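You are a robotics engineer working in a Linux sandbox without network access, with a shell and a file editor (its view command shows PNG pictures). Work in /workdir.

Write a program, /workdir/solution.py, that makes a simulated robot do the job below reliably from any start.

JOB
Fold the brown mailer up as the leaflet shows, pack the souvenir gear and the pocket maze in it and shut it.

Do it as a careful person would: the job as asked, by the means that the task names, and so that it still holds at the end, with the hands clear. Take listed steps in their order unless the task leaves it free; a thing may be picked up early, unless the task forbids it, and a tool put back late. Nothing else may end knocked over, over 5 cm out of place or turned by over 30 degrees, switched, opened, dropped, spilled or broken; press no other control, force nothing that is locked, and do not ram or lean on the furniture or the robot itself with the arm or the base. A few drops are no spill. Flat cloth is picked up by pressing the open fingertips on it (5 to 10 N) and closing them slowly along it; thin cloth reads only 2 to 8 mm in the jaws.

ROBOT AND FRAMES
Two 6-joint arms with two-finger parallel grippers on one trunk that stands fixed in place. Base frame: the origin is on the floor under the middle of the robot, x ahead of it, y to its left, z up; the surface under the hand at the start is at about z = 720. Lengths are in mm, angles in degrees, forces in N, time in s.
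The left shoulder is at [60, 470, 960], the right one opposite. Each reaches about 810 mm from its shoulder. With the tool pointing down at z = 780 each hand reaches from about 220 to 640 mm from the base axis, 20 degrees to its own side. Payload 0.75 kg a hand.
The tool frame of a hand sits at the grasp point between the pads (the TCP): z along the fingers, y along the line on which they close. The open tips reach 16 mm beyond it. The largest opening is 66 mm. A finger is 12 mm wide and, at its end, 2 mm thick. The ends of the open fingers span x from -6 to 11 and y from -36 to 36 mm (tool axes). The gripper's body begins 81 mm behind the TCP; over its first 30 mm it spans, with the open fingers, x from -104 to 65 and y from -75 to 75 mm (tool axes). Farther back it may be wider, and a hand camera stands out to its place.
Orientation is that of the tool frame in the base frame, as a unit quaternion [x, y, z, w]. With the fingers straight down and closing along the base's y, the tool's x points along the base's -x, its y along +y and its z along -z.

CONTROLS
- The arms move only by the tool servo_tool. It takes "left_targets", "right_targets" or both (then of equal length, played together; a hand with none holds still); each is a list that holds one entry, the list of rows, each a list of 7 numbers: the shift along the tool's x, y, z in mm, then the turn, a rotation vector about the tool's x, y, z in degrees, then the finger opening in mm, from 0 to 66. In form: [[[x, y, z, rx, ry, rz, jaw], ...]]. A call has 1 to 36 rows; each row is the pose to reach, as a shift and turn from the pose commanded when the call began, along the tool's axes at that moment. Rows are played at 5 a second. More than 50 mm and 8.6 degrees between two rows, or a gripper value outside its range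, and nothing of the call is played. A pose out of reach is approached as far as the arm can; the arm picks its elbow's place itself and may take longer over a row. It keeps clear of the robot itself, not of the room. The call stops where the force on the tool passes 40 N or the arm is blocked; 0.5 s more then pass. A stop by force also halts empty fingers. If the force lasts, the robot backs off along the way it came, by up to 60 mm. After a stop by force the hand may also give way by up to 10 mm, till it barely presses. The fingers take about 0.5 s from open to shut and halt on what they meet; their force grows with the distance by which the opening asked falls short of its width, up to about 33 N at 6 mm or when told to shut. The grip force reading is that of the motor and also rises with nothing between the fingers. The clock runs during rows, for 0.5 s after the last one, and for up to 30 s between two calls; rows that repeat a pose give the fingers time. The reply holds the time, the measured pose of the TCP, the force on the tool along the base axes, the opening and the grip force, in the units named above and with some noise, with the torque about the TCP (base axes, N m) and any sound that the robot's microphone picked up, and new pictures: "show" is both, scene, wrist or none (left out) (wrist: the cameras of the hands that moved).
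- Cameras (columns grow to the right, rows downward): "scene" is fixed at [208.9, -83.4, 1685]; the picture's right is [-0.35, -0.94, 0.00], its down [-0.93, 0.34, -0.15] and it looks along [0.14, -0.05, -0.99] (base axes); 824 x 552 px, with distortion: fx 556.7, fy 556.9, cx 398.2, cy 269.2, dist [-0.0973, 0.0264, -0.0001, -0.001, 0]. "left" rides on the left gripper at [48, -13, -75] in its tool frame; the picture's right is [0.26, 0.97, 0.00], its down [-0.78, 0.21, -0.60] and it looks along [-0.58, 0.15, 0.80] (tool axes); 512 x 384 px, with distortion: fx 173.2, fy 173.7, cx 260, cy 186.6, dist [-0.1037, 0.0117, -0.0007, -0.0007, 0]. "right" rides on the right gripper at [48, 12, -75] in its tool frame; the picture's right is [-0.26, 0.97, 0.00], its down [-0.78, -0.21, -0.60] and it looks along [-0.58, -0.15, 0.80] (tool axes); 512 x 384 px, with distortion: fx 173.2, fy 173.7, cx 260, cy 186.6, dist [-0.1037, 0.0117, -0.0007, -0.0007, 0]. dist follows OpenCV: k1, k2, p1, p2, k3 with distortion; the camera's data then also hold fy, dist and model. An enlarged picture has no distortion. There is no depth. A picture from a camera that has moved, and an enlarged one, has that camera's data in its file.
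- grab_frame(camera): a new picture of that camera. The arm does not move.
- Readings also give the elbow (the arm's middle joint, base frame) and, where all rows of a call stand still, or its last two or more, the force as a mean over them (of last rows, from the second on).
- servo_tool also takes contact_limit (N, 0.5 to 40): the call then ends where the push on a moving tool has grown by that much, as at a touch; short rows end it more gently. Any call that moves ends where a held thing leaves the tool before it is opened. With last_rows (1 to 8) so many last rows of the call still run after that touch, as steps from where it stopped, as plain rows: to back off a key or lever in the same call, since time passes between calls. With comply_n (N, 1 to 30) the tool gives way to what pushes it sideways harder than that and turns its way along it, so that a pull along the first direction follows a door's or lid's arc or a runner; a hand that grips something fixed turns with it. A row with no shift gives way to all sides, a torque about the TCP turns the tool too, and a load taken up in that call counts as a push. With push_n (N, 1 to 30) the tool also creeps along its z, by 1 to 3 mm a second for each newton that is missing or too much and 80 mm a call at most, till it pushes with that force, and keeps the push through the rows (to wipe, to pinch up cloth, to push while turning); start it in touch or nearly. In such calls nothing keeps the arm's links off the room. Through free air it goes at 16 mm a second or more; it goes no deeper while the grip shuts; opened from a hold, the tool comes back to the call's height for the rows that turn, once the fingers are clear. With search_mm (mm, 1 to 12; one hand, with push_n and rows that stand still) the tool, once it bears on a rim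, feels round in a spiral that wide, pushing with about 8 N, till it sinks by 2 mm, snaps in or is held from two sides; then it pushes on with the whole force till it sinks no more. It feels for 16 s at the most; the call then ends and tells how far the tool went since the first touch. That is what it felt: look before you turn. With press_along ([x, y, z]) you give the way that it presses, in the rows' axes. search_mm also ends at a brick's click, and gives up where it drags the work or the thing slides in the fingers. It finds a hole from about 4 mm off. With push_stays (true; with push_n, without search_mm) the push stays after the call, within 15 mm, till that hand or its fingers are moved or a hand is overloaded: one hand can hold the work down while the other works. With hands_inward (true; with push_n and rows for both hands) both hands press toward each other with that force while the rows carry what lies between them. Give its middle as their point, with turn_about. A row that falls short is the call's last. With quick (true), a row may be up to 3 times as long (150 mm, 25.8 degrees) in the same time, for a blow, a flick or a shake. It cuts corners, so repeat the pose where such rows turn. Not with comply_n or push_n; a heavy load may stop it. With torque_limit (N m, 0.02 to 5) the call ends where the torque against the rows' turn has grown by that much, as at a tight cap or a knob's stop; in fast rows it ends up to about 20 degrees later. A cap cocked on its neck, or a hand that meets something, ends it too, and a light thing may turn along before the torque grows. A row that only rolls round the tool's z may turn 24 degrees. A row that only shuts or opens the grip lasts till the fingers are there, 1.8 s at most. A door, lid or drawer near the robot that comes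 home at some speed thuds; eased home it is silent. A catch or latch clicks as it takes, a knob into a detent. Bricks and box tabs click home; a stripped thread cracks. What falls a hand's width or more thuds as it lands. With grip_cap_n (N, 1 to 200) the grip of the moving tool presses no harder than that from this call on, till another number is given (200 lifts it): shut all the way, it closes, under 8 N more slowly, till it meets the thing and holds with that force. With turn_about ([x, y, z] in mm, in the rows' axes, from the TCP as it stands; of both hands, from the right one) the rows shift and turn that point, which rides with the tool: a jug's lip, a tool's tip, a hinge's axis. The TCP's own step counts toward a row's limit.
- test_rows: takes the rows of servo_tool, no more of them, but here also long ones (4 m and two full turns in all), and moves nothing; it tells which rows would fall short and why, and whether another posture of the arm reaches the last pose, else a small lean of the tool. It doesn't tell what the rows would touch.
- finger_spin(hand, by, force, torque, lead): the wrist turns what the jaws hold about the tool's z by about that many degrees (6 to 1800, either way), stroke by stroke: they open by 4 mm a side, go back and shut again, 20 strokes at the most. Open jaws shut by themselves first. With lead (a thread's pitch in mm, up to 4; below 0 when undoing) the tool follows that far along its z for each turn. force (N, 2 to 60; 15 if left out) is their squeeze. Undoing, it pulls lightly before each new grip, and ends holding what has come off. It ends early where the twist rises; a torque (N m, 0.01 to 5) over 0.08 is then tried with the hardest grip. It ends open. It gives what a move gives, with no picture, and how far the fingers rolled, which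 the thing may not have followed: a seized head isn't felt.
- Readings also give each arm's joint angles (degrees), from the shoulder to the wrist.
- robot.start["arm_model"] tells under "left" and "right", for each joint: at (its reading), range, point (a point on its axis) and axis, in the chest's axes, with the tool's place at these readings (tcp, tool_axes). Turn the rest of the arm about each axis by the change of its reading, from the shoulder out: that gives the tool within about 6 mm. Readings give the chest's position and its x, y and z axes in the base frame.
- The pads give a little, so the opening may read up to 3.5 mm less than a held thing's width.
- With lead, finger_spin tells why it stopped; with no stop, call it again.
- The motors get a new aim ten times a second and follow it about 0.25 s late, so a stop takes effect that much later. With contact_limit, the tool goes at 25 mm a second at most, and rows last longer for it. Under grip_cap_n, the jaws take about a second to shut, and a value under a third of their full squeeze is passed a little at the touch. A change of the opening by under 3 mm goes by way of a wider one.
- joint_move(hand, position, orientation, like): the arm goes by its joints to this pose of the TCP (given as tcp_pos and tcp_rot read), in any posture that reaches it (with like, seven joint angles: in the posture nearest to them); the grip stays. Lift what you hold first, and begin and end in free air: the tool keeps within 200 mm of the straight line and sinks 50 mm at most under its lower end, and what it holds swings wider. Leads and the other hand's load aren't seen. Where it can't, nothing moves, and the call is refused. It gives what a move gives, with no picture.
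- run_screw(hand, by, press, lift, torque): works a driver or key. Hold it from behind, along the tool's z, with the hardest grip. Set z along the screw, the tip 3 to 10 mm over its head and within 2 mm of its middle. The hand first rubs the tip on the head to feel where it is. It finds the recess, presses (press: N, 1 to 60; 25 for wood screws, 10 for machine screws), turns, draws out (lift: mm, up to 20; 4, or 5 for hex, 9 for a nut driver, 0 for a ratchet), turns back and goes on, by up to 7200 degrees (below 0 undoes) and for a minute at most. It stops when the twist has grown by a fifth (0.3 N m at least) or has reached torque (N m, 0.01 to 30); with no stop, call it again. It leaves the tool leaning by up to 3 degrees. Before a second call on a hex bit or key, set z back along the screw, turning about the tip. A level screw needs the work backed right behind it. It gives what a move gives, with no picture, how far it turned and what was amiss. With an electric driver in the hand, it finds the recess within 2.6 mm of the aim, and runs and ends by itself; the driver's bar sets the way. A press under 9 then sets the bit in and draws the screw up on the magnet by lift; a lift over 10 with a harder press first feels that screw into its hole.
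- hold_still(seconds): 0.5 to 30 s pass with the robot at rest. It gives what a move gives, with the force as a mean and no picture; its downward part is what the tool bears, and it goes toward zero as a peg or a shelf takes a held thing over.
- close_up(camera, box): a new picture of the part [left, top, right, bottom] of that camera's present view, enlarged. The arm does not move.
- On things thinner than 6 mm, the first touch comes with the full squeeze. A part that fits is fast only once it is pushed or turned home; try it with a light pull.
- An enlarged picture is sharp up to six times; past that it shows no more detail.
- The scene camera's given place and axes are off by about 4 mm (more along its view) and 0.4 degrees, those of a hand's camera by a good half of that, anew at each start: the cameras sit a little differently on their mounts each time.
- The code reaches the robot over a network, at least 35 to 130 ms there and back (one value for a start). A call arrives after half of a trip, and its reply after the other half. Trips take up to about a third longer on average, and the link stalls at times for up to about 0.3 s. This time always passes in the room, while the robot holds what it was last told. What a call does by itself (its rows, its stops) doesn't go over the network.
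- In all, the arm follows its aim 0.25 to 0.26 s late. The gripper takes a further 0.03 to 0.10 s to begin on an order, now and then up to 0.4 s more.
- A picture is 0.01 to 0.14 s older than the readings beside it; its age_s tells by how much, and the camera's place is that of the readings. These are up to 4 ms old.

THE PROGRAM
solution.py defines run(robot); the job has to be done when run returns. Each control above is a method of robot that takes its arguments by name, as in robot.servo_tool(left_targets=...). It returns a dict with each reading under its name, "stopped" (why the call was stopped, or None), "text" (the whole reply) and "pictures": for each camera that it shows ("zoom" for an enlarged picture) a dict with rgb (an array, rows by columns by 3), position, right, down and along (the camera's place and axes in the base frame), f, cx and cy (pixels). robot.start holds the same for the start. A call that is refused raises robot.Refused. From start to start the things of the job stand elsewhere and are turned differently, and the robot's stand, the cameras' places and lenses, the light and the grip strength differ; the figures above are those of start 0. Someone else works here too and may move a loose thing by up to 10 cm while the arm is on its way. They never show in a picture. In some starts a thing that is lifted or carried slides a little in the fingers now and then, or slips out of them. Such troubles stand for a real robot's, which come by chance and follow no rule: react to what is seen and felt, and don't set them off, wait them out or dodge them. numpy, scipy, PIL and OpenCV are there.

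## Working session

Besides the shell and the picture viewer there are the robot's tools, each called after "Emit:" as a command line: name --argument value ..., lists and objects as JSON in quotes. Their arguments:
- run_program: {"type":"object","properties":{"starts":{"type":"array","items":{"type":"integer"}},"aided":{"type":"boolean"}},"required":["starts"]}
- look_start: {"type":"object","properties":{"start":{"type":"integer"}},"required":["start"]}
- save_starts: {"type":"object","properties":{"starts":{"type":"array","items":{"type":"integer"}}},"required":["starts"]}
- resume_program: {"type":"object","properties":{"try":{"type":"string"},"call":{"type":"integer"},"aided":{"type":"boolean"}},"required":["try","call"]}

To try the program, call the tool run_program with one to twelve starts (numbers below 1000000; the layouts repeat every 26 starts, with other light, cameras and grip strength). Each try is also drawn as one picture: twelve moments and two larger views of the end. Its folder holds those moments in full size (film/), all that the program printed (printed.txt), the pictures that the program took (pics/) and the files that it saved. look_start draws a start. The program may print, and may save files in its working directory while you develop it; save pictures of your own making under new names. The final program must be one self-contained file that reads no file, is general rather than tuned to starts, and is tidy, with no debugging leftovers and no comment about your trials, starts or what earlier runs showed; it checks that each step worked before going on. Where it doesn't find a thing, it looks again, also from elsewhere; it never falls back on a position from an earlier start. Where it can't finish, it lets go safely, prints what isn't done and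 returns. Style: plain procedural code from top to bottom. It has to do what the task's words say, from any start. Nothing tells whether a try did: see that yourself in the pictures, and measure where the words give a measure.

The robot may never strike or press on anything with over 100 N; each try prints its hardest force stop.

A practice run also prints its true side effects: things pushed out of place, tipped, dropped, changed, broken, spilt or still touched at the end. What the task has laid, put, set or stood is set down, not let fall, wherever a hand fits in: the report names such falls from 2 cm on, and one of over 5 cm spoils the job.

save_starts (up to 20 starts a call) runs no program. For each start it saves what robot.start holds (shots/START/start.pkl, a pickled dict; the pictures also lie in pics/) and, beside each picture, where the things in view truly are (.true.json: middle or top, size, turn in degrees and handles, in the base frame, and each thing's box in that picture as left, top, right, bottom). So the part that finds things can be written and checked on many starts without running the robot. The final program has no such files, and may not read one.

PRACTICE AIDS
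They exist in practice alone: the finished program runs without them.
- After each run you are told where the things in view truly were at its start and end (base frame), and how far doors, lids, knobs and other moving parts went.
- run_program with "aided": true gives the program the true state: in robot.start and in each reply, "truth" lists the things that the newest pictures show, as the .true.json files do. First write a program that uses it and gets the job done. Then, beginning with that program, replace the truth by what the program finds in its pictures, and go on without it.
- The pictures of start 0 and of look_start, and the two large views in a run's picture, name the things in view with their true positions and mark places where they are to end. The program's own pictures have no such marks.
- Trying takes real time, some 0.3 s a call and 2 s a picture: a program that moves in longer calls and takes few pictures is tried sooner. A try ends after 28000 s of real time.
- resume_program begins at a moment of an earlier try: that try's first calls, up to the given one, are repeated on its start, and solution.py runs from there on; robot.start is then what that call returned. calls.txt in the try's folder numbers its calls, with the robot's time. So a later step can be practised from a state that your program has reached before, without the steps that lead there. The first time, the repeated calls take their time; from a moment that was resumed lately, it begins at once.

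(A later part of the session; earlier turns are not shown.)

```bash
cd /workdir; ls; ls dev; wc -l dev/*.py; cat dev/core.py
```

```text
dev
dev_bak1
dev_bak2
pics
runs
shots
solution.py
start0
act.py
act2.py
box.py
cal.pkl
cal.py
cal1.py
core.py
dbg.py
dry.py
ed.py
fold.py
lg.py
lint.py
main.py
mk.sh
model.py
old
ov.py
p10.py
p11.py
p12.py
p13.py
p14.py
p15.py
p16.py
p6.py
p7.py
p8.py
p9.py
plan.py
pr.sh
r1.py
r2.py
r3.py
see.py
show.py
sm.sh
t10.py
t11.py
t12.py
t13.py
t14.py
t15.py
t16.py
t17.py
t18.py
t19.py
t20.py
t21.py
t22.py
t23.py
u.py
   329 dev/act.py
    94 dev/act2.py
   372 dev/box.py
   124 dev/cal.py
    32 dev/cal1.py
   345 dev/core.py
    49 dev/dbg.py
    39 dev/dry.py
     4 dev/ed.py
   177 dev/fold.py
     7 dev/lg.py
    14 dev/lint.py
    72 dev/main.py
   105 dev/model.py
    25 dev/ov.py
     8 dev/p10.py
    33 dev/p11.py
    14 dev/p12.py
    17 dev/p13.py
    15 dev/p14.py
    20 dev/p15.py
    38 dev/p16.py
    13 dev/p6.py
    17 dev/p7.py
    11 dev/p8.py
     9 dev/p9.py
    85 dev/plan.py
    24 dev/r1.py
    14 dev/r2.py
    32 dev/r3.py
   203 dev/see.py
    10 dev/show.py
    10 dev/t10.py
    14 dev/t11.py
    14 dev/t12.py
    19 dev/t13.py
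    26 dev/t14.py
    14 dev/t15.py
    17 dev/t16.py
    16 dev/t17.py
    15 dev/t18.py
    18 dev/t19.py
    18 dev/t20.py
    16 dev/t21.py
    20 dev/t22.py
    15 dev/t23.py
    39 dev/u.py
  2622 total
import re

import cv2
import numpy as np
from scipy.optimize import least_squares
from scipy.spatial.transform import Rotation

S = {}
HANDS = ("left", "right")
SIDE = {"left": -1, "right": 1}
OTHER = {"left": "right", "right": "left"}
TABLE = 720.0
TIP = (2.5, 0, 16)


class Failed(Exception):
    pass


# ---------------------------------------------------------------- poses

def sin(a):
    return np.sin(np.radians(a))


def cos(a):
    return np.cos(np.radians(a))


def rx(a):
    c, s = cos(a), sin(a)
    return np.array([[1, 0, 0], [0, c, -s], [0, s, c]])


def ry(a):
    c, s = cos(a), sin(a)
    return np.array([[c, 0, s], [0, 1, 0], [-s, 0, c]])


def rz(a):
    c, s = cos(a), sin(a)
    return np.array([[c, -s, 0], [s, c, 0], [0, 0, 1]])


def pose(p, R=np.eye(3)):
    T = np.eye(4)
    T[:3, :3] = R
    T[:3, 3] = p
    return T


def inv(T):
    return pose(-T[:3, :3].T @ T[:3, 3], T[:3, :3].T)


def apply(T, P):
    return np.asarray(P, float) @ T[:3, :3].T + T[:3, 3]


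def rotvec(R):
    return np.degrees(cv2.Rodrigues(np.ascontiguousarray(R))[0].ravel())


def turn(v):
    return cv2.Rodrigues(np.radians(np.asarray(v, float)))[0]


def nudge(x):
    return pose(x[:3], turn(x[3:6]))


def unit(v):
    v = np.asarray(v, float)
    return v / np.linalg.norm(v)


def axes(z, y):
    z = unit(z)
    y = unit(np.asarray(y, float) - z * (np.asarray(y, float) @ z))
    return np.stack([np.cross(y, z), y, z], 1)


def blend(A, B, f):
    return pose(A[:3, 3] + (B[:3, 3] - A[:3, 3]) * f, A[:3, :3] @ turn(rotvec(A[:3, :3].T @ B[:3, :3]) * f))


def gap(A, B):
    return np.linalg.norm(A[:3, 3] - B[:3, 3]), np.linalg.norm(rotvec(A[:3, :3].T @ B[:3, :3]))


# ---------------------------------------------------------------- arm model

FLANGE = ry(90)
WRIST = 199.7
LOW = np.array([-170, -100, 12, -168, 3, -168])
HIGH = np.array([170, 68, 172, 168, 121, 168])
GIVE = np.array([0.14, 0.26, 0.14, 0.5, 0.4, 0.5])


def chain(h, q):
    s = SIDE[h]
    shoulder = np.array([60, -470.0 * s, 960])
    R1 = rz(s * q[0])
    R2 = R1 @ ry(q[1])
    R3 = R2 @ ry(q[2] - 90)
    R4 = R3 @ rx(s * q[3])
    R5 = R4 @ ry(q[4])
    R6 = R5 @ rx(s * q[5])
    elbow = shoulder + R2 @ [60, 0, 300]
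    wrist = elbow + R3[:, 0] * 300
    points = np.array([shoulder, shoulder, elbow, wrist, wrist, wrist])
    pins = np.array([s * R1[:, 2], R2[:, 1], R3[:, 1], s * R4[:, 0], R5[:, 1], s * R6[:, 0]])
    return pose(wrist + R6[:, 0] * WRIST, R6 @ FLANGE), points, pins


def forward(h, q):
    return chain(h, q)[0]


def solve(h, T):
    """Joint angles for a tool pose; None if it is out of reach."""
    s = SIDE[h]
    w = T[:3, 3] - WRIST * T[:3, 2] - [60, -470.0 * s, 960]
    r, upper = np.hypot(w[0], w[1]), np.hypot(60, 300)
    d = np.hypot(r, w[2])
    if not 60 < d < upper + 298:
        return None
    q1 = np.degrees(np.arctan2(w[1], w[0]))
    lean = np.degrees(np.arctan2(r, w[2]) - np.arccos((upper ** 2 + d * d - 300 ** 2) / (2 * upper * d)))
    q2 = lean - np.degrees(np.arctan2(60, 300))
    q3 = (np.degrees(np.arctan2(r - upper * sin(lean), w[2] - upper * cos(lean))) - q2) % 360
    W = (rz(q1) @ ry(q2 + q3 - 90)).T @ T[:3, :3] @ FLANGE.T
    q4, q5, q6 = np.arctan2(W[1, 0], -W[2, 0]), np.arccos(np.clip(W[0, 0], -1, 1)), np.arctan2(W[0, 1], W[0, 2])
    return np.r_[s * q1, q2, q3, np.degrees([s * q4, q5, s * q6])]


def leeway(h, T):
    """How far the joints lie from their ends at this pose."""
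    q = solve(h, T)
    return -99.0 if q is None else float(min((q - LOW).min(), (HIGH - q).min()))


def reachable(h, T, margin=0.0):
    return leeway(h, T) > margin


def lead(h, q, way, load):
    """How far each joint's command has to lie off its angle to move it that way: friction, sag and a push downward."""
    T, points, pins = chain(h, q)

    def torque(centre, force, n=6):
        return (np.cross((centre - points) * 1e-3, force) * pins).sum(1) * (np.arange(6) < n)

    g = np.array([0, 0, -9.81])
    weight = (torque((points[1] + points[2]) / 2, 0.8 * g, 2) + torque(0.4 * points[2] + 0.6 * points[3], 0.9 * g, 3)
              + torque(points[3] + 90 * T[:3, 2] - 15 * T[:3, 0], g))
    push = torque(apply(T, load[1]), load[0])
    friction = np.array([0.135, 0.42, 0.235, 0.17, 0.25, 0.22])
    friction += (np.abs(weight) + np.abs(weight - push)) / 2 * [0, 0.085, 0.064, 0.05, 0.2, 0]
    sag = np.array([0.02, -0.38, -0.08, 0, -0.05, 0]) - weight * [0, 0.12, 0.057, 0.9, 0.37, 0.5]
    trim = S["trim"][h]
    return sag + GIVE * push + trim.mean(0) + way * (friction + (trim[0] - trim[1]) / 2)


# ---------------------------------------------------------------- moving

def call(name, **args):
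    reply = getattr(S["robot"], name)(**args)
    S["now"].update({k: v for k, v in reply.items() if k != "pictures"})
    S["clicks"] += sum(line.count("click") for line in reply["text"].splitlines() if line.startswith("heard"))
    return reply


def reading(h):
    return pose(S["now"][h + "_tcp_pos"], Rotation.from_quat(S["now"][h + "_tcp_rot"]).as_matrix())


def joints(h):
    q = np.delete(np.array(S["now"][h + "_joint angles"], float), 2)
    T, points, pins = chain(h, q)
    J = np.cross(pins, T[:3, 3] - points).T * np.pi / 180
    return q + J.T @ np.linalg.solve(J @ J.T + 2 * np.eye(3), reading(h)[:3, 3] - T[:3, 3])


def tool(h):
    """Where the tool truly is, by the calibrated joints."""
    return forward(h, joints(h) + S["offset"][h])


def fix_command(h, C):
    """Gives the arm this commanded pose outright."""
    call("joint_move", hand=h, position=C[:3, 3].tolist(), orientation=Rotation.from_matrix(C[:3, :3]).as_quat().tolist(),
         like=np.insert(solve(h, C), 2, 0).tolist())
    S["command"][h] = C


def jump(h, T):
    """Free move by the joints, after which the commanded pose is known exactly."""
    q = solve(h, T) - S["offset"][h]
    fix_command(h, forward(h, q))
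    S["aim"][h], S["way"][h], S["goal"][h] = T, np.zeros(6), q


def stay(h):
    """After a stop: the hand is to remain where it has got to, without pressing."""
    S["load"][h] = (np.zeros(3), TIP)
    S["aim"][h], S["way"][h], S["goal"][h] = tool(h), np.zeros(6), joints(h)
    fix_command(h, forward(h, joints(h) + lead(h, joints(h), np.zeros(6), S["load"][h])))


def spaced(first, poses, step, twist=7.0):
    out = []
    for T in poses:
        d, a = gap(first, T)
        n = max(1, int(np.ceil(max(d / step, a / twist) - 1e-6)))
        out += [blend(first, T, (i + 1) / n) for i in range(n)]
        first = T
    return out


def commands(h, path):
    """Commanded poses that take the arm truly along the path; also the joints and ways they end in."""
    q, way, out, load = joints(h), S["way"][h].copy(), [], S["load"][h]
    if np.any(load[0]) and S["goal"].get(h) is not None:
        q = S["goal"][h]
    for T in path:
        if not reachable(h, T):
            raise Failed(f"a pose is out of the {h} hand's reach")
        goal = solve(h, T) - S["offset"][h]
        if np.abs(goal - q).max() > 60:
            raise Failed(f"the {h} wrist would have to flip")
        moved = np.abs(goal - q) > 0.04
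        new = np.where(moved, np.sign(goal - q), way)
        out.append([])
        if new[1] != way[1] and np.abs(goal - q)[:3].max() < 1.5:
            out[-1].append(forward(h, q + lead(h, q, new * 0.8, load)))
        q, way = np.where(moved, goal, q), new
        out[-1].append(forward(h, goal + lead(h, goal, way, load)))
    return out, q, way


def play(paths, jaws=None, rest=0, **options):
    """Runs the hands along their paths, a pose a row. Any stop but a touch that was asked for ends the step."""
    n = max(len(p) for p in paths.values()) + rest
    plans, openings = {}, {}
    for h, path in paths.items():
        jaw = (jaws or {}).get(h, S["jaw"][h])
        openings[h] = [jaw] * n if np.isscalar(jaw) else list(jaw) + [jaw[-1]] * (n - len(jaw))
        plans[h], S["goal"][h], S["way"][h] = commands(h, list(path) + [path[-1]] * (n - len(path)))
        S["aim"][h] = path[-1]
    rows = {h: [] for h in paths}
    last = {h: S["command"][h] for h in paths}
    for k in range(n):
        for i in range(-max(len(plans[h][k]) for h in paths), 0):
            nxt = {h: plans[h][k][i] if -i <= len(plans[h][k]) else last[h] for h in paths}
            parts = max(int(np.ceil(max(d / 48, a / 8.3, 0.1))) for d, a in (gap(last[h], nxt[h]) for h in paths))
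            for h in paths:
                rows[h] += [(blend(last[h], nxt[h], (j + 1) / parts), openings[h][k]) for j in range(parts)]
            last = nxt
    done = 0
    while done < len(next(iter(rows.values()))):
        args = dict(options)
        for h in paths:
            shifts = [(inv(S["command"][h]) @ T, jaw) for T, jaw in rows[h][done:done + 36]]
            args[h + "_targets"] = [[[*D[:3, 3].tolist(), *rotvec(D[:3, :3]).tolist(), float(jaw)] for D, jaw in shifts]]
            S["command"][h], S["jaw"][h] = rows[h][done:done + 36][-1]
        reply = call("servo_tool", **args)
        stopped = reply["stopped"] or ("a row fell short" if "short by" in reply["text"] else None)
        if not stopped:
            done += 36
            continue
        print("stopped:", S["n"], stopped)  #D
        row = re.search(r"row (\d+)", stopped)
        if not row or "left the tool" not in stopped:
            for h in paths:
                stay(h)
            if "contact_limit" in options:
                return
            raise Failed(stopped)
        done += min(int(row.group(1)), len(shifts))
        for h in paths:
            fix_command(h, rows[h][done - 1][0])


def move(h, poses, jaw=None, step=30.0, **options):
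    poses = [poses] if isinstance(poses, np.ndarray) else poses
    play({h: spaced(S["aim"][h], poses, step)}, None if jaw is None else {h: jaw}, **options)


def arc(h, poses):
    """The way through these poses by the joints, so that the wrist never has to flip."""
    angles, path = [solve(h, T) for T in poses], []
    for a, b in zip(angles, angles[1:]):
        n = int(np.abs((b - a) / [4, 4, 5, 7, 7, 8]).max()) + 1
        path += [forward(h, a + (b - a) * (i + 1) / n) for i in range(n)]
    return path


def swing(h, T, jaw=None, **options):
    """Through free air; over the mailer or out to the side where the straight way would graze it."""
    if not reachable(h, T):
        raise Failed(f"a pose is out of the {h} hand's reach")
    A, wide, ways = S["aim"][h], S["jaw"][h] if jaw is None else jaw, []
    enough = min(25, room(h, A, wide) - 2, room(h, T, wide) - 2)
    for out, up in ((0, 0), (0, 40), (50, 30), (0, 90), (70, 80), (0, 140), (130, 120)):
        vias = [pose([0, -SIDE[h] * out, up]) @ E for E in (A, T) if up]
        path = arc(h, [A, *(E for E in vias if reachable(h, E, 3)), T])
        ways.append((min(enough, *(room(h, E, wide) for E in path)), path))
        if ways[-1][0] == enough:
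            break
    if len(ways) > 1: print("detour", h, [round(w[0]) for w in ways], round(enough))  #D
    move(h, max(ways, key=lambda way: way[0])[1], jaw, 45, **options)


def bear(h, newtons, point=TIP, aside=(0, 0, 0)):
    """Makes the hand press down, and aside, with that point of it from now on."""
    S["load"][h] = (np.array([0, 0, -newtons]) + aside, point)
    play({h: [S["aim"][h]]})


def learn(h, gain=0.6):
    """After a move in free air: trims the leads by what the joints missed."""
    miss = np.clip(S["goal"][h] - joints(h), -0.5, 0.5) * gain
    for row, sign in ((0, 1), (1, -1)):
        S["trim"][h][row] += np.where(S["way"][h] == sign, miss, 0.4 * miss)
    S["trim"][h] = np.clip(S["trim"][h], -0.8, 0.8)


def settle(h, within=0.8, tries=3):
    for _ in range(tries):
        learn(h)
        if gap(tool(h), S["aim"][h])[0] < within:
            return
        play({h: [S["aim"][h]]})


def begin(robot):
    S.update(robot=robot, now={k: v for k, v in robot.start.items() if k != "pictures"}, folds={}, items={}, holder=None, clicks=0, goal={})
    S["command"] = {h: reading(h) for h in HANDS}
    S["aim"] = {h: reading(h) for h in HANDS}
    S["way"] = {h: np.zeros(6) for h in HANDS}
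    S["offset"] = {h: np.zeros(6) for h in HANDS}
    S["trim"] = {h: np.zeros((2, 6)) for h in HANDS}
    S["jaw"] = {h: 66.0 for h in HANDS}
    S["load"] = {h: (np.zeros(3), TIP) for h in HANDS}
```

```bash
cd /workdir; cat dev/model.py; cat dev/act.py
```

```text
# ---------------------------------------------------------------- the mailer
# Its frame: origin under the middle of the floor, u to the right, v toward the lid, w up.

CARD = 2.4


def both_sides(half):
    return half + [(-u, v) for u, v in half[::-1]]


def both_ends(half):
    return half + [(u, -v) for u, v in half[::-1]]


# name: parent, the way it points when flat, where its crease lies along that way, outline
PANELS = {
    "floor": (None, (0, 0), 0, both_sides([(88.3, -52.4), (88.3, 52.4)])),
    "front": ("floor", (0, -1), 52.4, both_sides([(5.5, -102.3), (9.5, -106.3), (11, -111.8), (85.8, -111.8), (85.8, -52.4)])),
    "back": ("floor", (0, 1), 52.4, both_sides([(85.8, 52.4), (85.8, 111.4)])),
    "lid": ("back", (0, 1), 111.4, both_sides([(78, 111.4), (78, 213)])),
    "tuck": ("lid", (0, 1), 213, both_sides([(72.5, 213), (72.5, 244.5), (70.9, 252.7), (66.2, 259.7), (59.2, 264.4), (51, 266)])),
}
EAR = [(85, 55.5), (128.8, 55.5), (133.1, 59.8), (133.1, 94), (108, 108.3), (85, 109.7)]
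SIDE_PANELS = {
    "front ear": ("front", 85, [(u, -v) for u, v in EAR[::-1]]),
    "back ear": ("back", 85, EAR),
    "wing": ("lid", 77, [(77, 114.1), (85, 115.1), (93, 118.4), (102, 124.6), (110.7, 133.6), (120.2, 146), (127, 157.5),
                         (127, 188.6), (77, 207.2)]),
    "outer": ("floor", 88.3, both_ends([(88.3, -54.3), (147.4, -54.3)])),
    "top": ("outer", 147.4, both_ends([(147.4, -50.2), (154.1, -50.2)])),
    "inner": ("top", 154.1, both_ends([(154.1, -50.2), (210.6, -47), (210.6, -38), (213.9, -35.4), (213.9, -19.6), (210.6, -17)])),
}
for hand, sign in SIDE.items():
    for part, (parent, crease, outline) in SIDE_PANELS.items():
        PANELS[f"{hand} {part}"] = (parent if parent in PANELS else f"{hand} {parent}", (sign, 0), crease,
                                    [(sign * u, v) for u, v in outline[::sign]])


def placed(name, folds):
    """Takes a panel's points from the flat blank to where they are with the creases at these angles."""
    parent, way, crease, _ = PANELS[name]
    if parent is None:
        return np.eye(4)
    pin = np.array([way[0] * crease, way[1] * crease, CARD / 2])
    R = turn(np.array([way[1], -way[0], 0.0]) * folds.get(name, 0.0))
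    return placed(parent, folds) @ pose(pin - R @ pin, R)


def frames_of(box, folds):
    return {name: box @ placed(name, folds) for name in PANELS}


def distance_map(outline):
    outside = cv2.fillPoly(np.ones((600, 600), np.uint8), [np.round((np.array(outline) + 300) * 16).astype(np.int32)], 0, shift=4)
    return cv2.distanceTransform(outside, cv2.DIST_L2, 5)


def block(*ranges, step=15):
    return np.stack(np.meshgrid(*(np.linspace(a, b, int(np.ceil((b - a) / step)) + 1) for a, b in ranges)), -1).reshape(-1, 3)


BESIDE = {name: distance_map(panel[3]) for name, panel in PANELS.items()}
BODY = np.vstack([block((-20, 20), (-75, 75), (-101, -76)), block((-113, -62), (-24, 24), (-138, -100)),
                  block((20, 64), (-24, 24), (-96, -73)), block((-30, 30), (-30, 30), (-215, -100))])
FINGER = np.vstack([block((-4 - d / 3, 9 + d / 3), (0.1 * d, min(2 + 0.4 * d, 27)), (16 - d, 16 - d)) for d in range(0, 80, 13)])


def hand_points(T, jaw):
    finger = FINGER + [0, jaw / 2, 0]
    return apply(T, np.vstack([BODY, finger, finger * [1, -1, 1]]))


def off_platform(h, T, jaw=66.0):
    """How far the hand at this pose keeps from the robot's platform, as the robot reckons it from its motors."""
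    q = solve(h, T)
    points = hand_points(T if q is None else forward(h, q - S["offset"][h]), jaw)
    return float(np.maximum(points[:, 0] - 178, points[:, 2] - 856).min())


def room(h, T, jaw=66.0):
    """How far the hand at this pose keeps from the mailer and from the robot's platform."""
    if "box" not in S:
        return 99.0
    points, least = hand_points(T, jaw), off_platform(h, T, jaw)
    for name, F in frames_of(S["box"], S["folds"]).items():
        P = apply(inv(F), points)
        cells = np.clip(np.round(P[:, :2] + 300), 0, 599).astype(int)
        least = min(least, np.hypot(BESIDE[name][cells[:, 1], cells[:, 0]], P[:, 2] - CARD / 2).min())
    return float(least)


UPRIGHT = axes([0, 0, -1], [-1, 0, 0])


def lean(out=0.0, fore=0.0, spin=0.0):
    """A hand's attitude over the mailer's right half: leaning to the right, leaning to the robot, turned about itself."""
    return ry(out) @ rx(fore) @ UPRIGHT @ rz(spin)


def at(h, place, R, point=TIP):
    """The tool pose that puts this point of the hand at a place of the mailer; mirrored for the left hand."""
    T = pose(np.asarray(place, float) - R @ point, R)
    return S["box"] @ np.diag([SIDE[h], 1, 1, 1]) @ T @ np.diag([1, SIDE[h], 1, 1])


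# ---------------------------------------------------------------- basic acts

def lifted(T, up=0.0, back=0.0):
    return pose([0, 0, up]) @ T @ pose([0, 0, -back])


def sided(h, point):
    return np.array(point) * [1, SIDE[h], 1]


def width(h):
    return S["now"][h + "_grip_width"]


def grip(h, jaw, newtons=200):
    """Moves the fingers alone."""
    S["jaw"][h] = jaw
    call("servo_tool", **{h + "_targets": [[[0] * 6 + [jaw]] * 5]}, grip_cap_n=newtons)


def rest(h):
    """Takes a hand to its own side, high above the table."""
    T = pose([320, -300 * SIDE[h], 920], rx(15 * SIDE[h]) @ DOWN)
    if gap(S["aim"][h], T)[0] > 1:
        swing(h, T)
        jump(h, T)


def clear_hands():
    """Sets down what is held, lets go and takes both hands away, the one that holds the mailer last."""
    for h in sorted(HANDS, key=lambda h: -S["load"][h][0][2]):
        try:
            if S["jaw"][h] == 0 and holds(h):
                move(h, lifted(S["aim"][h], TABLE + 24 - S["aim"][h][2, 3]), step=5, contact_limit=12)
            bear(h, 0)
            grip(h, min(66, width(h) + 24))
            up = lifted(S["aim"][h], 50, 30)
            if up[2, 3] < 940 and reachable(h, up):
                move(h, up, step=15)
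            rest(h)
        except (Failed, S["robot"].Refused) as trouble:
            print(f"The {h} hand is not back at rest: {trouble}")
    S["holder"] = None


def attempt(act):
    try:
        act()
    except (Failed, S["robot"].Refused) as trouble:
        print(f"The step broke off: {trouble}")
        clear_hands()


def step(act, done, what, tries=3):
    """Does a step of the job till a look shows it done."""
    for _ in range(tries):
        attempt(act)
        if done():
            return
    raise Failed(what)


POSTS = (((150, -20, 150), lean(20, 0, -90)), ((190, -70, 190), lean(25, 0, -75)), ((200, 0, 110), lean(30, 0, -90)))


def survey(h, doubts=(), options=({},), posts=POSTS):
    """Looks at the whole mailer from the hand's side, and from elsewhere if it is not made out. Returns the view."""
    for place, R in posts:
        T = at(h, place, R)
        if reachable(h, T, 5):
            swing(h, T, jaw=66, rest=1)
            view = observe(h, doubts, options)
            if view:
                tr("survey")  #D
                return view
    raise Failed("the mailer was not made out")


def hover(h, over, jaw, doubts=()):
    """Takes the hand to a pose over the mailer and looks from there, till the mailer is where it was expected."""
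    for _ in range(4):
        T = over()
        swing(h, T, jaw=jaw, rest=1)
        learn(h)
        if not observe(h, doubts):
            move(h, lifted(T, 60))
            survey(h, doubts)
        elif gap(T, over())[0] < 15:
            return
    raise Failed("the mailer was not made out")


def lean_on(h, down, inward=0.0):
    """Makes the fingertips press down, and toward the mailer's middle, in the moves that follow."""
    S["load"][h] = (S["box"][:3, :3] @ [-SIDE[h] * inward, 0, -down], TIP)


def press(h, T, newtons, jaw=0, inward=0.0):
    """Sets the fingertips on the card and leans on it."""
    swing(h, lifted(T, 25, 50), jaw=jaw)
    move(h, lifted(T, 9))
    learn(h)
    move(h, T, step=3)
    lean_on(h, newtons, inward)
    move(h, T)
    err(h, "press")  #D
    if gap(tool(h), T)[0] > 10:
        raise Failed(f"the {h} hand found no hold")


def unpress(h):
    bear(h, 0)
    move(h, [lifted(S["aim"][h], 10), lifted(S["aim"][h], 25, 50)], step=15)


def glide(goal):
    """The mailer's poses on its way to this one."""
    distance, angle = gap(S["box"], goal)
    n = int(np.ceil(max(distance / 8, angle / 3, 2)))
    return [blend(S["box"], goal, i / n) for i in range(n + 1)]


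def drag(goal, places, least_lean):
    """Slides the mailer to this pose under a fingertip of each hand, set on the best of these places."""
    paths = {}
    for h in HANDS:
        choices = []
        for u, v in places:
            tips = [apply(box, [u * SIDE[h], v, CARD]) for box in glide(goal)]
            for out in range(least_lean, 50, 5):
                R = rx(out * SIDE[h]) @ DOWN
                path = [pose(tip - R @ TIP, R) for tip in tips]
                if all(reachable(h, lifted(T, up), 14) for T in path for up in (0, 60)):
                    under = [tips[0][:2] - [0, SIDE[h] * out * k] for k in (0, 0.5, 1, 1.5, 2, 2.5)]
                    space = min(np.linalg.norm(item - p) for item in S["items"].values() for p in under)
                    choices.append((3 * min(space, 55) - out - len(choices), path))
                    break
        if not choices:
            raise Failed(f"the mailer is out of the {h} hand's reach")
        paths[h] = max(choices, key=lambda choice: choice[0])[1]
    for h in HANDS:
        press(h, paths[h][0], 10)
    play({h: paths[h][1:] for h in HANDS})
    for h in HANDS:
        bear(h, 0)
    for h in HANDS:
        unpress(h)
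    S["box"] = goal


def pry(h, pivot, way, span, roll):
    """Lifts a flat flap: one fingertip holds the card down beside the crease, the other grips the flap's edge, and the hand rolls."""
    upright = lean(0, 0, 90 * way[1])
    side = np.sign(upright[:2, 1] @ way)
    wide = min(66.0, span + 5)
    level = -np.degrees(CARD / wide) - 0.2
    tip = sided(h, (2.5, -side * wide / 2, 16))

    def rolled(angle, jaw, height=CARD):
        return at(h, [*pivot, height], turn([way[1] * angle, -way[0] * angle, 0]) @ upright, (2.5, -side * jaw / 2, 16))

    swing(h, rolled(level, wide, 100), jaw=wide)
    hover(h, lambda: rolled(level, wide, 45), wide)
    move(h, rolled(level, wide, 9), step=12)
    settle(h)
    move(h, rolled(level, wide), step=3)
    bear(h, 22, tip)
    move(h, rolled(level, span), jaw=span - 15, grip_cap_n=7, rest=3)
    st(h, "shut")  #D
    bear(h, 24, tip, -3 * S["box"][:3, :2] @ [way[0] * SIDE[h], way[1]])
    move(h, rolled(level + 0.7, span), grip_cap_n=13, rest=1)
    play({h: [rolled(a, span - 2) for a in np.r_[np.arange(level + 1.3, 1, 0.6), np.arange(1.5, roll + 0.1, 1.5)]]})
    st(h, "rolled")  #D
    play({h: [rolled(a, span - 2) for a in np.linspace(roll - 3, 0.45 * roll, 6)]})
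    S["load"][h] = (np.array([0, 0, -8.0]), tip)
    move(h, rolled(0.45 * roll, wide), jaw=wide, grip_cap_n=200, rest=1)
    bear(h, 0)
    move(h, [lifted(S["aim"][h], 0, 15), lifted(S["aim"][h], 70, 15)], step=12)


# ---------------------------------------------------------------- the gear and the maze

ITEMS = ("souvenir gear", "pocket maze")
PARKING = np.array([[522.0, -68], [490, -130]])
RELAYS = np.array([[400.0, -110], [470, -10], [380, 0], [310, -120]])


def find_item(name):
    """Looks with the scene camera, then with the right hand's from several places."""
    for h in HANDS:
        rest(h)
    for place in (None, (270, -130, 880), (420, -130, 870), (300, -260, 880), (360, -30, 900)):
        if place is not None:
            swing("right", pose(place, DOWN), jaw=66, rest=1)
        middle = spot(rough_view("scene") if place is None else snapshot("right"), name, S["items"].get(name))
        if middle is not None:
            S["items"][name] = middle
            print("found", name, middle, place)  #D
            return
    raise Failed(f"the {name} was not found")


def gripping(place, R):
    """The pose that grips a thing lying at this place with the hand in this attitude."""
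    return pose([*place, TABLE + 8 + 4 * np.hypot(R[0, 2], R[1, 2])] - R @ TIP, R)


def attitude(h, place, pitch, other):
    """How easily the hand grips at this place when it leans by this much, and the best way for it to face."""
    options = []
    for off in (0, 15, -15, 30, -30, 50, -50, -70):
        R = rz(np.degrees(np.arctan2(place[1] + 470 * SIDE[h], place[0] - 60)) + SIDE[h] * off) @ ry(-pitch) @ DOWN
        T = gripping(place, R)
        beside_other = np.linalg.norm(apply(T, [[2, 36, 12], [2, -36, 12]])[:, :2] - other, axis=1).min() - 32
        ease = min(16, leeway(h, T), leeway(h, lifted(T, 25)), beside_other)
        if ease > 0:
            ease = min(ease, off_platform(h, T) - 4, room(h, lifted(T, 18)) - 4, room(h, lifted(T, 15, 70)) - 4)
        options.append((ease - abs(off) / 30 - abs(pitch) / 20 - (h == "left") if ease > 0 else -99, R))
        if ease == 16:
            break
    return max(options, key=lambda option: option[0])


def next_leg(name, goal):
    """The hand, its two attitudes and the place for the next stretch of a thing's way: the goal, or a relay if that is easier."""
    other = S["items"][ITEMS[name == ITEMS[0]]]

    def attitudes(place):
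        return {(h, pitch): attitude(h, place, pitch, other) for h in HANDS for pitch in range(-32, 53, 4)}

    def easiest(first, last):
        key = max(first, key=lambda key: min(first[key][0], last[key][0]))
        return min(first[key][0], last[key][0]), key[0], first[key][1], last[key][1]

    here, there = attitudes(S["items"][name]), attitudes(goal)
    legs = [(*easiest(here, there), goal)]
    for relay in RELAYS if legs[0][0] < 5 else ():
        if min(np.linalg.norm(relay - place) for place in S["items"].values()) > 70:
            between = attitudes(relay)
            ease, *leg = easiest(here, between)
            legs.append((min(ease, easiest(between, there)[0]) - 2, *leg, relay))
    ease, *leg = max(legs, key=lambda leg: leg[0])
    print("leg", name, [round(leg[0], 1) for leg in legs])  #D
    if ease < -50:
        raise Failed(f"the {name} lies out of reach")
    return leg


def holds(h):
    return 45 < width(h) < 61


def pick(h, name, R):
    """Takes the gear or the maze just off the table. False if it lay elsewhere or was not gripped."""
    place = S["items"][name]
    rest(OTHER[h])
    swing(h, lifted(gripping(place, R), 15, 70), jaw=66, rest=1)
    learn(h)
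    middle = spot(snapshot(h), name, place)
    print("pick", name, h, R[:, 2] * 10, place, middle, S.get("true", {}).get(name, {}).get("centre"))  #D
    if middle is None:
        find_item(name)
        return False
    S["items"][name] = middle
    T = gripping(middle, R)
    if np.linalg.norm(middle - place) > 12 or not reachable(h, lifted(T, 22)) or not reachable(h, T):
        return False
    move(h, lifted(T, 12, 10), step=15)
    settle(h)
    move(h, T, step=6, contact_limit=18)
    if gap(tool(h), T)[0] < 6:
        grip(h, 0)
    st(h, "gripped")  #D
    if holds(h):
        move(h, lifted(T, 18), step=8)
    if not holds(h):
        let_go(h)
    return holds(h)


def let_go(h):
    grip(h, 66)
    move(h, [lifted(S["aim"][h], 12, 10), lifted(S["aim"][h], 15, 70)], rest=1)


def carry(name, goal):
    """Carries the gear or the maze to this place, as low over the table as the mailer allows, and sets it down."""
    for _ in range(8):
        if np.linalg.norm(S["items"][name] - goal) < 9:
            return
        h, first, last, place = next_leg(name, goal)
        if not pick(h, name, first):
            continue
        A, B = gripping(S["items"][name], first), gripping(place, last)
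        ways = [[lifted(A, up), *spaced(lifted(A, up), [lifted(B, up)], 20), lifted(B, 18)] for up in (18, 45, 90, 170)]
        move(h, max(ways, key=lambda way: min(12, *(room(h, T) if reachable(h, T) else -1 for T in way))), step=20)
        if holds(h):
            move(h, lifted(B, -1), step=6)
            S["items"][name] = place
        let_go(h)
        middle = spot(snapshot(h), name, place)
        print("carried", name, middle)  #D
        if middle is None:
            find_item(name)
        else:
            S["items"][name] = middle
    raise Failed(f"the {name} could not be moved")


def room_beside(place, boxes):
    """How far a place lies from the flat blank at any of these poses."""
    return min(-cv2.pointPolygonTest(np.float32(panel[3]), apply(inv(box), [*place, TABLE])[:2].tolist(), True)
               for box in boxes for panel in PANELS.values())


def parked(name):
    return min(np.linalg.norm(S["items"][name] - place) for place in PARKING) < 9


def park(boxes):
    """Sets the gear and the maze down behind the right side, at places that the blank at these poses leaves free."""
    for _ in ITEMS:
        moves = [(np.linalg.norm(S["items"][name] - place), name, place) for name, other in (ITEMS, ITEMS[::-1]) for place in PARKING
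                 if not parked(name) and np.linalg.norm(S["items"][other] - place) > 60 and room_beside(place, boxes) > 32]
        if moves:
            _, name, place = min(moves, key=lambda m: m[0])
            carry(name, place)
```

```bash
cd /workdir; cat dev/fold.py; cat dev/main.py; cat dev/dbg.py; cat dev/r2.py; cat dev/mk.sh
```

```text
# ---------------------------------------------------------------- folding

FLAT_PLACE = pose([299, 110, TABLE], rz(-90))
WORK_PLACE = pose([355, 30, TABLE], rz(-90))


def fold(name):
    return S["folds"].get(name, 0.0)


def on(name, angle, point):
    """Where a point of a panel on the mailer's right half lies with its crease at this angle."""
    return apply(placed(name, {name: angle}), point)


def lies_at(h, goal):
    """Looks whether the mailer lies at this pose."""
    rest(OTHER[h])
    survey(h, {"back": 4} if fold("back") > 20 else {})
    distance, angle = gap(S["box"], goal)
    return distance < 11 and angle < 3.5


def stands(h, name, angle, least, others=()):
    """Looks whether a crease has come to about this angle, and lies beyond the least."""
    survey(h, {name: 11, **dict(others)}, [{name: angle}, {}])
    return fold(name) > least


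def lay_out():
    park(glide(FLAT_PLACE))
    rest("right")
    survey("left")
    rest("left")
    riding = {name: apply(inv(S["box"]), [*place, TABLE]) for name, place in S["items"].items() if room_beside(place, [S["box"]]) < 0}
    drag(FLAT_PLACE, ((125, 30), (125, -25), (185, 20), (185, -20), (55, 160)), 0)
    S["items"].update({name: apply(FLAT_PLACE, place)[:2] for name, place in riding.items()})


def pry_wing():
    rest("right")
    pry("left", (69, 173), (1, 0), 58, 34)


def lift_back():
    """Forks under the raised wing and swings the back wall up, with the lid on it."""
    def fork(angle, u, r, tilt, under):
        return at("left", on("back", angle, [u, 52.4 + r, -under]), rx(angle / 2) @ lean(tilt), (2.5, -33, 16))

    swing("left", lifted(fork(0, 150, 118, 57, -5), 90), jaw=66)
    hover("left", lambda: fork(0, 150, 118, 57, -30), 66)
    T = at("right", [68, -31, CARD], lean(46, 2))
    press("right", pose([max(0, 13 - off_platform("right", T, 0)), 0, 0]) @ T, 24)
    move("left", fork(0, 145, 118, 57, -15))
    settle("left")
    move("left", [fork(0, 136, 118, 57, -3.5), fork(0, 100, 118, 57, -3.5), fork(6, 92, 115, 60, -2), fork(12, 82, 112, 62, 1),
                  fork(20, 72, 110, 66, 1)], step=6)
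    move("left", [fork(a, 72, 110, np.interp(a, [20, 45], [66, 83]), 0) for a in np.r_[24:109:4, 104:55:-6]])
    move("left", lifted(S["aim"]["left"], 0, 100))
    unpress("right")
    rest("right")


def centre():
    drag(WORK_PLACE, ((130, -10),), 30)


def pry_side(h):
    rest(OTHER[h])
    pry(h, (149, 0), (1, 0), 61.6, 35)


def pry_front():
    rest("right")
    pry("left", (50, -49.5), (0, -1), 62, 34)


def hold(h):
    press(h, at(h, [138, -5, CARD], lean(42)), 22)


def raise_front():
    """Leads the front wall's edge round with a pad, far enough for it to spring back to upright."""
    def pad(angle, inset=0.0):
        deep = np.interp(angle, [80, 100], [0, 9])
        R = rx(np.interp(angle, [70, 130], [8, 0])) @ lean(0, 0, -90)
        return at("left", on("front", angle, [50, -111.8 + deep + inset, 0]), R, (2.5, 33, 7 + deep))

    def beside():
        return pose(S["box"][:3, 1] * -7) @ pad(fold("front"))

    press("right", at("right", [66, 25, CARD], lean(42)), 24)
    swing("left", lifted(beside(), 60), jaw=66)
    hover("left", lambda: lifted(beside(), 25), 66, {"front": 3})
    first = fold("front")
    move("left", beside(), step=15)
    settle("left")
    move("left", pad(first, 5 * (first < 50)), step=3)
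    st("left", "touch"); err("left")  #D
    play({"left": [pad(a, np.interp(a, [20, 50, 80], [6, 6, 0]) * (first < 50)) for a in np.arange(first + 2, 84, 3)]
          + [pad(a) for a in range(86, 151, 4)]})
    st("left", "top")  #D
    call("hold_still", seconds=6)
    play({"left": [pad(a) for a in range(146, 75, -5)]})
    move("left", lifted(S["aim"]["left"], 50))
    unpress("right")
    rest("right")


def push_back(h, last, seconds):
    """Leads the lid, and with it the back wall, forward to this angle with the fingertips; past upright they work on the wall itself."""
    def rod(angle, u=66, off=3):
        yaw, tilt, spin = (np.interp(angle, [40, 70, 100, 148], v) for v in ([6, 16, 20, 0], [66, 60, 55, 45], [-30, 10, 45, 45]))
        return at(h, on("back", angle, [u, np.interp(angle, [95, 135], [155, 103]), -off]), rz(yaw) @ lean(tilt, 0, spin))

    first = fold("back")
    swing(h, lifted(rod(first, 165, 16), 60), jaw=0)
    move(h, [rod(first, 160, 16), rod(first, 66, 16)], step=14)
    play({h: [rod(a) for a in np.r_[first:last:3, last]]})
    if last > 135:
        err(h)  #D
        bear(h, 11)
    truth("top", ("scene", h)); err(h)  #D
    call("hold_still", seconds=seconds)
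    S["load"][h] = (np.zeros(3), TIP)
    play({h: [rod(a) for a in np.arange(last - 4, 70, -4)]})
    move(h, rod(75, 165, 20))


def raise_back():
    """Takes the back wall far enough over for it to spring back to upright."""
    hold("right")
    push_back("left", 153, 8)
    unpress("right")
    rest("right")
    S["folds"]["front"] -= 6


def fold_ear(h, end):
    """Leads an ear round with the fingertips, low down so that its wall stays up."""
    name, sign = f"{h} {end} ear", 1 if end == "back" else -1

    def tip(angle, off=0.0):
        F = placed(f"right {end} ear", {end: fold(end), f"right {end} ear": angle})
        place = apply(F, [125, sign * 66, -off - 2 - 4 * abs(F[1, 2])])
        if end == "front":
            return at(h, place, rz(np.interp(angle, [90, 140], [0, 8])) @ lean(45, 0, np.interp(angle, [90, 120], [0, 30])))
        return at(h, place, rz(np.interp(angle, [0, 60], [-5, -16])) @ lean(45, 0, np.interp(angle, [60, 110], [-35, 0])))

    first = fold(name)
    swing(h, lifted(tip(first, 14), 0, 90), jaw=0)
    move(h, tip(first, 14), step=15)
    learn(h)
    play({h: [tip(a) for a in np.arange(first - 8, 143, 4.5)]})
    st(h, "top")  #D
    call("hold_still", seconds=5)
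    play({h: [tip(a) for a in range(136, 74, -7)]})
    move(h, lifted(S["aim"][h], 10, 70))
    S["folds"][name] = 82


def fold_ears(h):
    survey(h, {"front": 3, "back": 3})
    hold(OTHER[h])
    for end in ("front", "back"):
        if fold(f"{h} {end} ear") < 70:
            fold_ear(h, end)
    unpress(OTHER[h])


def ears_in(h):
    view, names = survey(h, {"front": 4, "back": 4}), (f"{h} front ear", f"{h} back ear")
    for name in names:
        note_unfolded(view, name, (0, 30))
    return min(fold(name) for name in names) > 70


# ---------------------------------------------------------------- the job

def fold_walls():
    step(lay_out, lambda: lies_at("left", FLAT_PLACE), "the blank could not be laid out")
    step(lambda: park([S["box"]]), lambda: all(parked(name) for name in ITEMS), "the gear and the maze could not be set aside")
    mark("laid out")  #D
    step(pry_wing, lambda: stands("left", "left wing", 14, 8), "the wing could not be lifted")
    step(lift_back, lambda: stands("left", "back", 50, 30, {"left wing": 3}), "the back wall could not be lifted")
    step(centre, lambda: lies_at("left", WORK_PLACE), "the mailer could not be moved")
    mark("centred")  #D
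    for h in HANDS[::-1]:
        step(lambda: pry_side(h), lambda: stands(h, f"{h} inner", 13, 7), f"the {h} side could not be lifted")
    step(pry_front, lambda: stands("left", "front", 13, 8), "the front wall could not be lifted")
    mark("pried")  #D
    step(raise_front, lambda: stands("left", "front", 83, 72, {"back": 3}), "the front wall does not stand")
    step(raise_back, lambda: stands("left", "back", 86, 70, {"front": 8}), "the back wall does not stand")
    mark("walls")  #D
    for h in HANDS:
        step(lambda: fold_ears(h), lambda: ears_in(h), f"the {h} ears are not folded")
    mark("ears")  #D
    for h in HANDS:
        step(lambda: raise_side(h), lambda: stands(h, f"{h} outer", 42, 25, {"back": 4}), f"the {h} outer wall could not be raised")
    mark("raised")  #D
    for h in HANDS[::-1]:
        step(lambda: close_side(h), lambda: side_closed(h) and S["clicks"] >= 2, f"the {h} wall's tabs are not in their slots")
        mark("closed")  #D


def pack_things():
    step(slide_box, lambda: lies_at("right", PACK_PLACE), "the box could not be moved")
    for name in sorted(ITEMS, key=lambda name: np.linalg.norm(S["items"][name] - PARKING[1])):
        step(lambda: pack(name), lambda: lies_inside(name), f"the {name} is not in the box", 6)
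    mark("packed")  #D


def shut():
    step(fold_tuck, lambda: stands("right", "tuck", 69, 50, {"back": 3}), "the tuck flap is not folded")
    for again in range(3):
        if again:
            step(open_lid, lid_open, "the lid could not be opened for a new attempt")
        for h in HANDS[::-1]:
            if fold(f"{h} wing") < 70:
                step(lambda: fold_wing(h), lambda: wing_square(h), f"the {h} wing is not folded")
        mark("wings")  #D
        step(crease_lid, lambda: stands("left", "lid", 27, 8, {"back": 5}), "the lid could not be bent")
        mark("creased")  #D
        if fold("left wing") > 70:
            attempt(tuck_in)
            if 66 < lid_angle() < 81:
                step(press_lid, lambda: lid_angle() >= 81, "the lid does not stay down")
            if fold("lid") >= 81:
                return
    raise Failed("the lid does not stay shut")


def run(robot):
    begin(robot)
    steps = [("fold the mailer", fold_walls), ("pack the gear and the maze", pack_things), ("shut the mailer", shut)]
    try:
        get_bearings()
        for name in ITEMS:
            find_item(name)
        while steps:
            steps[0][1]()
            steps.pop(0)
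        print("Done.")
    except (Failed, robot.Refused) as failure:
        print(f"Stopped: {failure}. Not done:", "; ".join(what for what, _ in steps))
    clear_hands()
    truth("end", ("scene",)); mark("end")  #D


import pickle, os
np.set_printoptions(precision=1, suppress=True, linewidth=200)
_call = call
_print = print
_out = open('dbg.txt', 'w')
def print(*a, **k):
    _print(*a, **k, file=_out, flush=True)
    if a and isinstance(a[0], str) and a[0].startswith(('Done', 'Stopped', 'The ')): _print(*a, **k)
def call(name, **args):
    r = _call(name, **args); S['n'] = S.get('n', 0) + 1
    if 'truth' in r:
        S.setdefault('true', {}).update({t['name'].replace('brown mailer ', ''): t for t in r['truth']})
        S.setdefault('all', {}).update({t['name'].replace('brown mailer ', ''): dict(t, n=S['n']) for t in r['truth']})
    if r.get('text') and any(k in r['text'] for k in ('click', 'thud', 'short', 'reach', 'heard', 'sound')): print('TEXT', S['n'], [l for l in r['text'].split('\n') if any(k in l for k in ('click', 'thud', 'short', 'reach', 'heard', 'sound'))])
    return r
LOG = []
def log(h):
    import sys, copy
    f = sys._getframe(2); names = []
    while f and len(names) < 4: names.append(f.f_code.co_name + ':%d' % f.f_lineno); f = f.f_back
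    LOG.append(dict(n=S['n'], h=h, C=tool(h) @ S['mount'][h], box=S['box'].copy(), folds=dict(S['folds']), where=names, truth=copy.deepcopy(S.get('all', {})), T={k: tool(k) for k in HANDS}))
def mark(tag):
    pickle.dump(LOG, open('log.pkl', 'wb'))
    tr()
    print('MARK', tag, 'call', S['n'], 't', S['now']['time'])
    pickle.dump({k: v for k, v in S.items() if k not in ('robot', 'reply')}, open(f"state_{S['n']}.pkl", 'wb'))
def restore(robot, run, n):
    import glob
    S.update(pickle.load(open(glob.glob(f'/workdir/runs/{run}*/state_{n}.pkl')[0], 'rb'))); S['robot'] = robot
    S['load'] = {h: (l[0] * np.ones(3), l[1]) for h, l in S['load'].items()}
def err(h, tag='', off=(2.5, 0, 16)):
    M = inv(S['box']); A = M @ tool(h); B = M @ S['aim'][h]; off = np.array(off) * [1, SIDE[h], 1]
    print(tag, h[0], 'tip', apply(A, off), 'err', apply(A, off) - apply(B, off), 'rot', rotvec(A[:3, :3] @ B[:3, :3].T), 'F', M[:3, :3] @ S['now'][h + '_contact_force'], 'w', S['now'][h + '_grip_width'], S['now'][h + '_grip_force'])
def truth(tag='', cams=('scene',)):
    S['true'] = {}
    for cam in cams: call('grab_frame', camera=cam)
    tr(tag)
def tr(tag=''):
    d = S.get('true', {}); m = d.get('brown mailer', {})
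    print(tag, 'TRUTH', m.get('centre'), m.get('yaw'), m.get('tilt'), ' '.join(''.join(w[0] for w in k.split()) + '=%.1f' % v['now'] for k, v in sorted(d.items()) if 'now' in v and abs(v['now']) > 2 and not any(m in k for m in S.get('mute', '#').split(','))))
    S['seen'] = {k: d[k].get('centre') for k in ('souvenir gear', 'pocket maze') if k in d}
    S['true'] = {}
def st(h, tag):
    tr('%s j%.1f g%.1f F%s' % (tag, S['now'][h + '_grip_width'], S['now'][h + '_grip_force'], S['box'][:3, :3].T @ S['now'][h + '_contact_force']))
def dbg_fit(h, box, folds, share, doubt):
    D = inv(S['box']) @ box
    print('  fit', h, ' '.join('%.2f' % x for x in share), box[:2, 3], '%.1f' % np.degrees(np.arctan2(box[1, 0], box[0, 0])), 'moved', D[:2, 3], ' '.join(''.join(w[0] for w in k.split()) + '=%.1f' % folds[k] for k in doubt if k in PANELS))


def run(robot):
    restore(robot, '060', 640); S['mute'] = 'ear,outer,inner,front,top'
    try:
        shut_lid('left')
        truth('free', ('scene', 'left'))
        unpress('right')
        rest('left'); rest('right')
        truth('end', ('scene',))
        call('hold_still', seconds=20)
        truth('end', ('scene',))
    except Failed as failure:
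        print("Not done:", failure)
cd /workdir/dev; cat core.py model.py see.py cal.py dbg.py act.py fold.py box.py "$@" > ../solution.py
```

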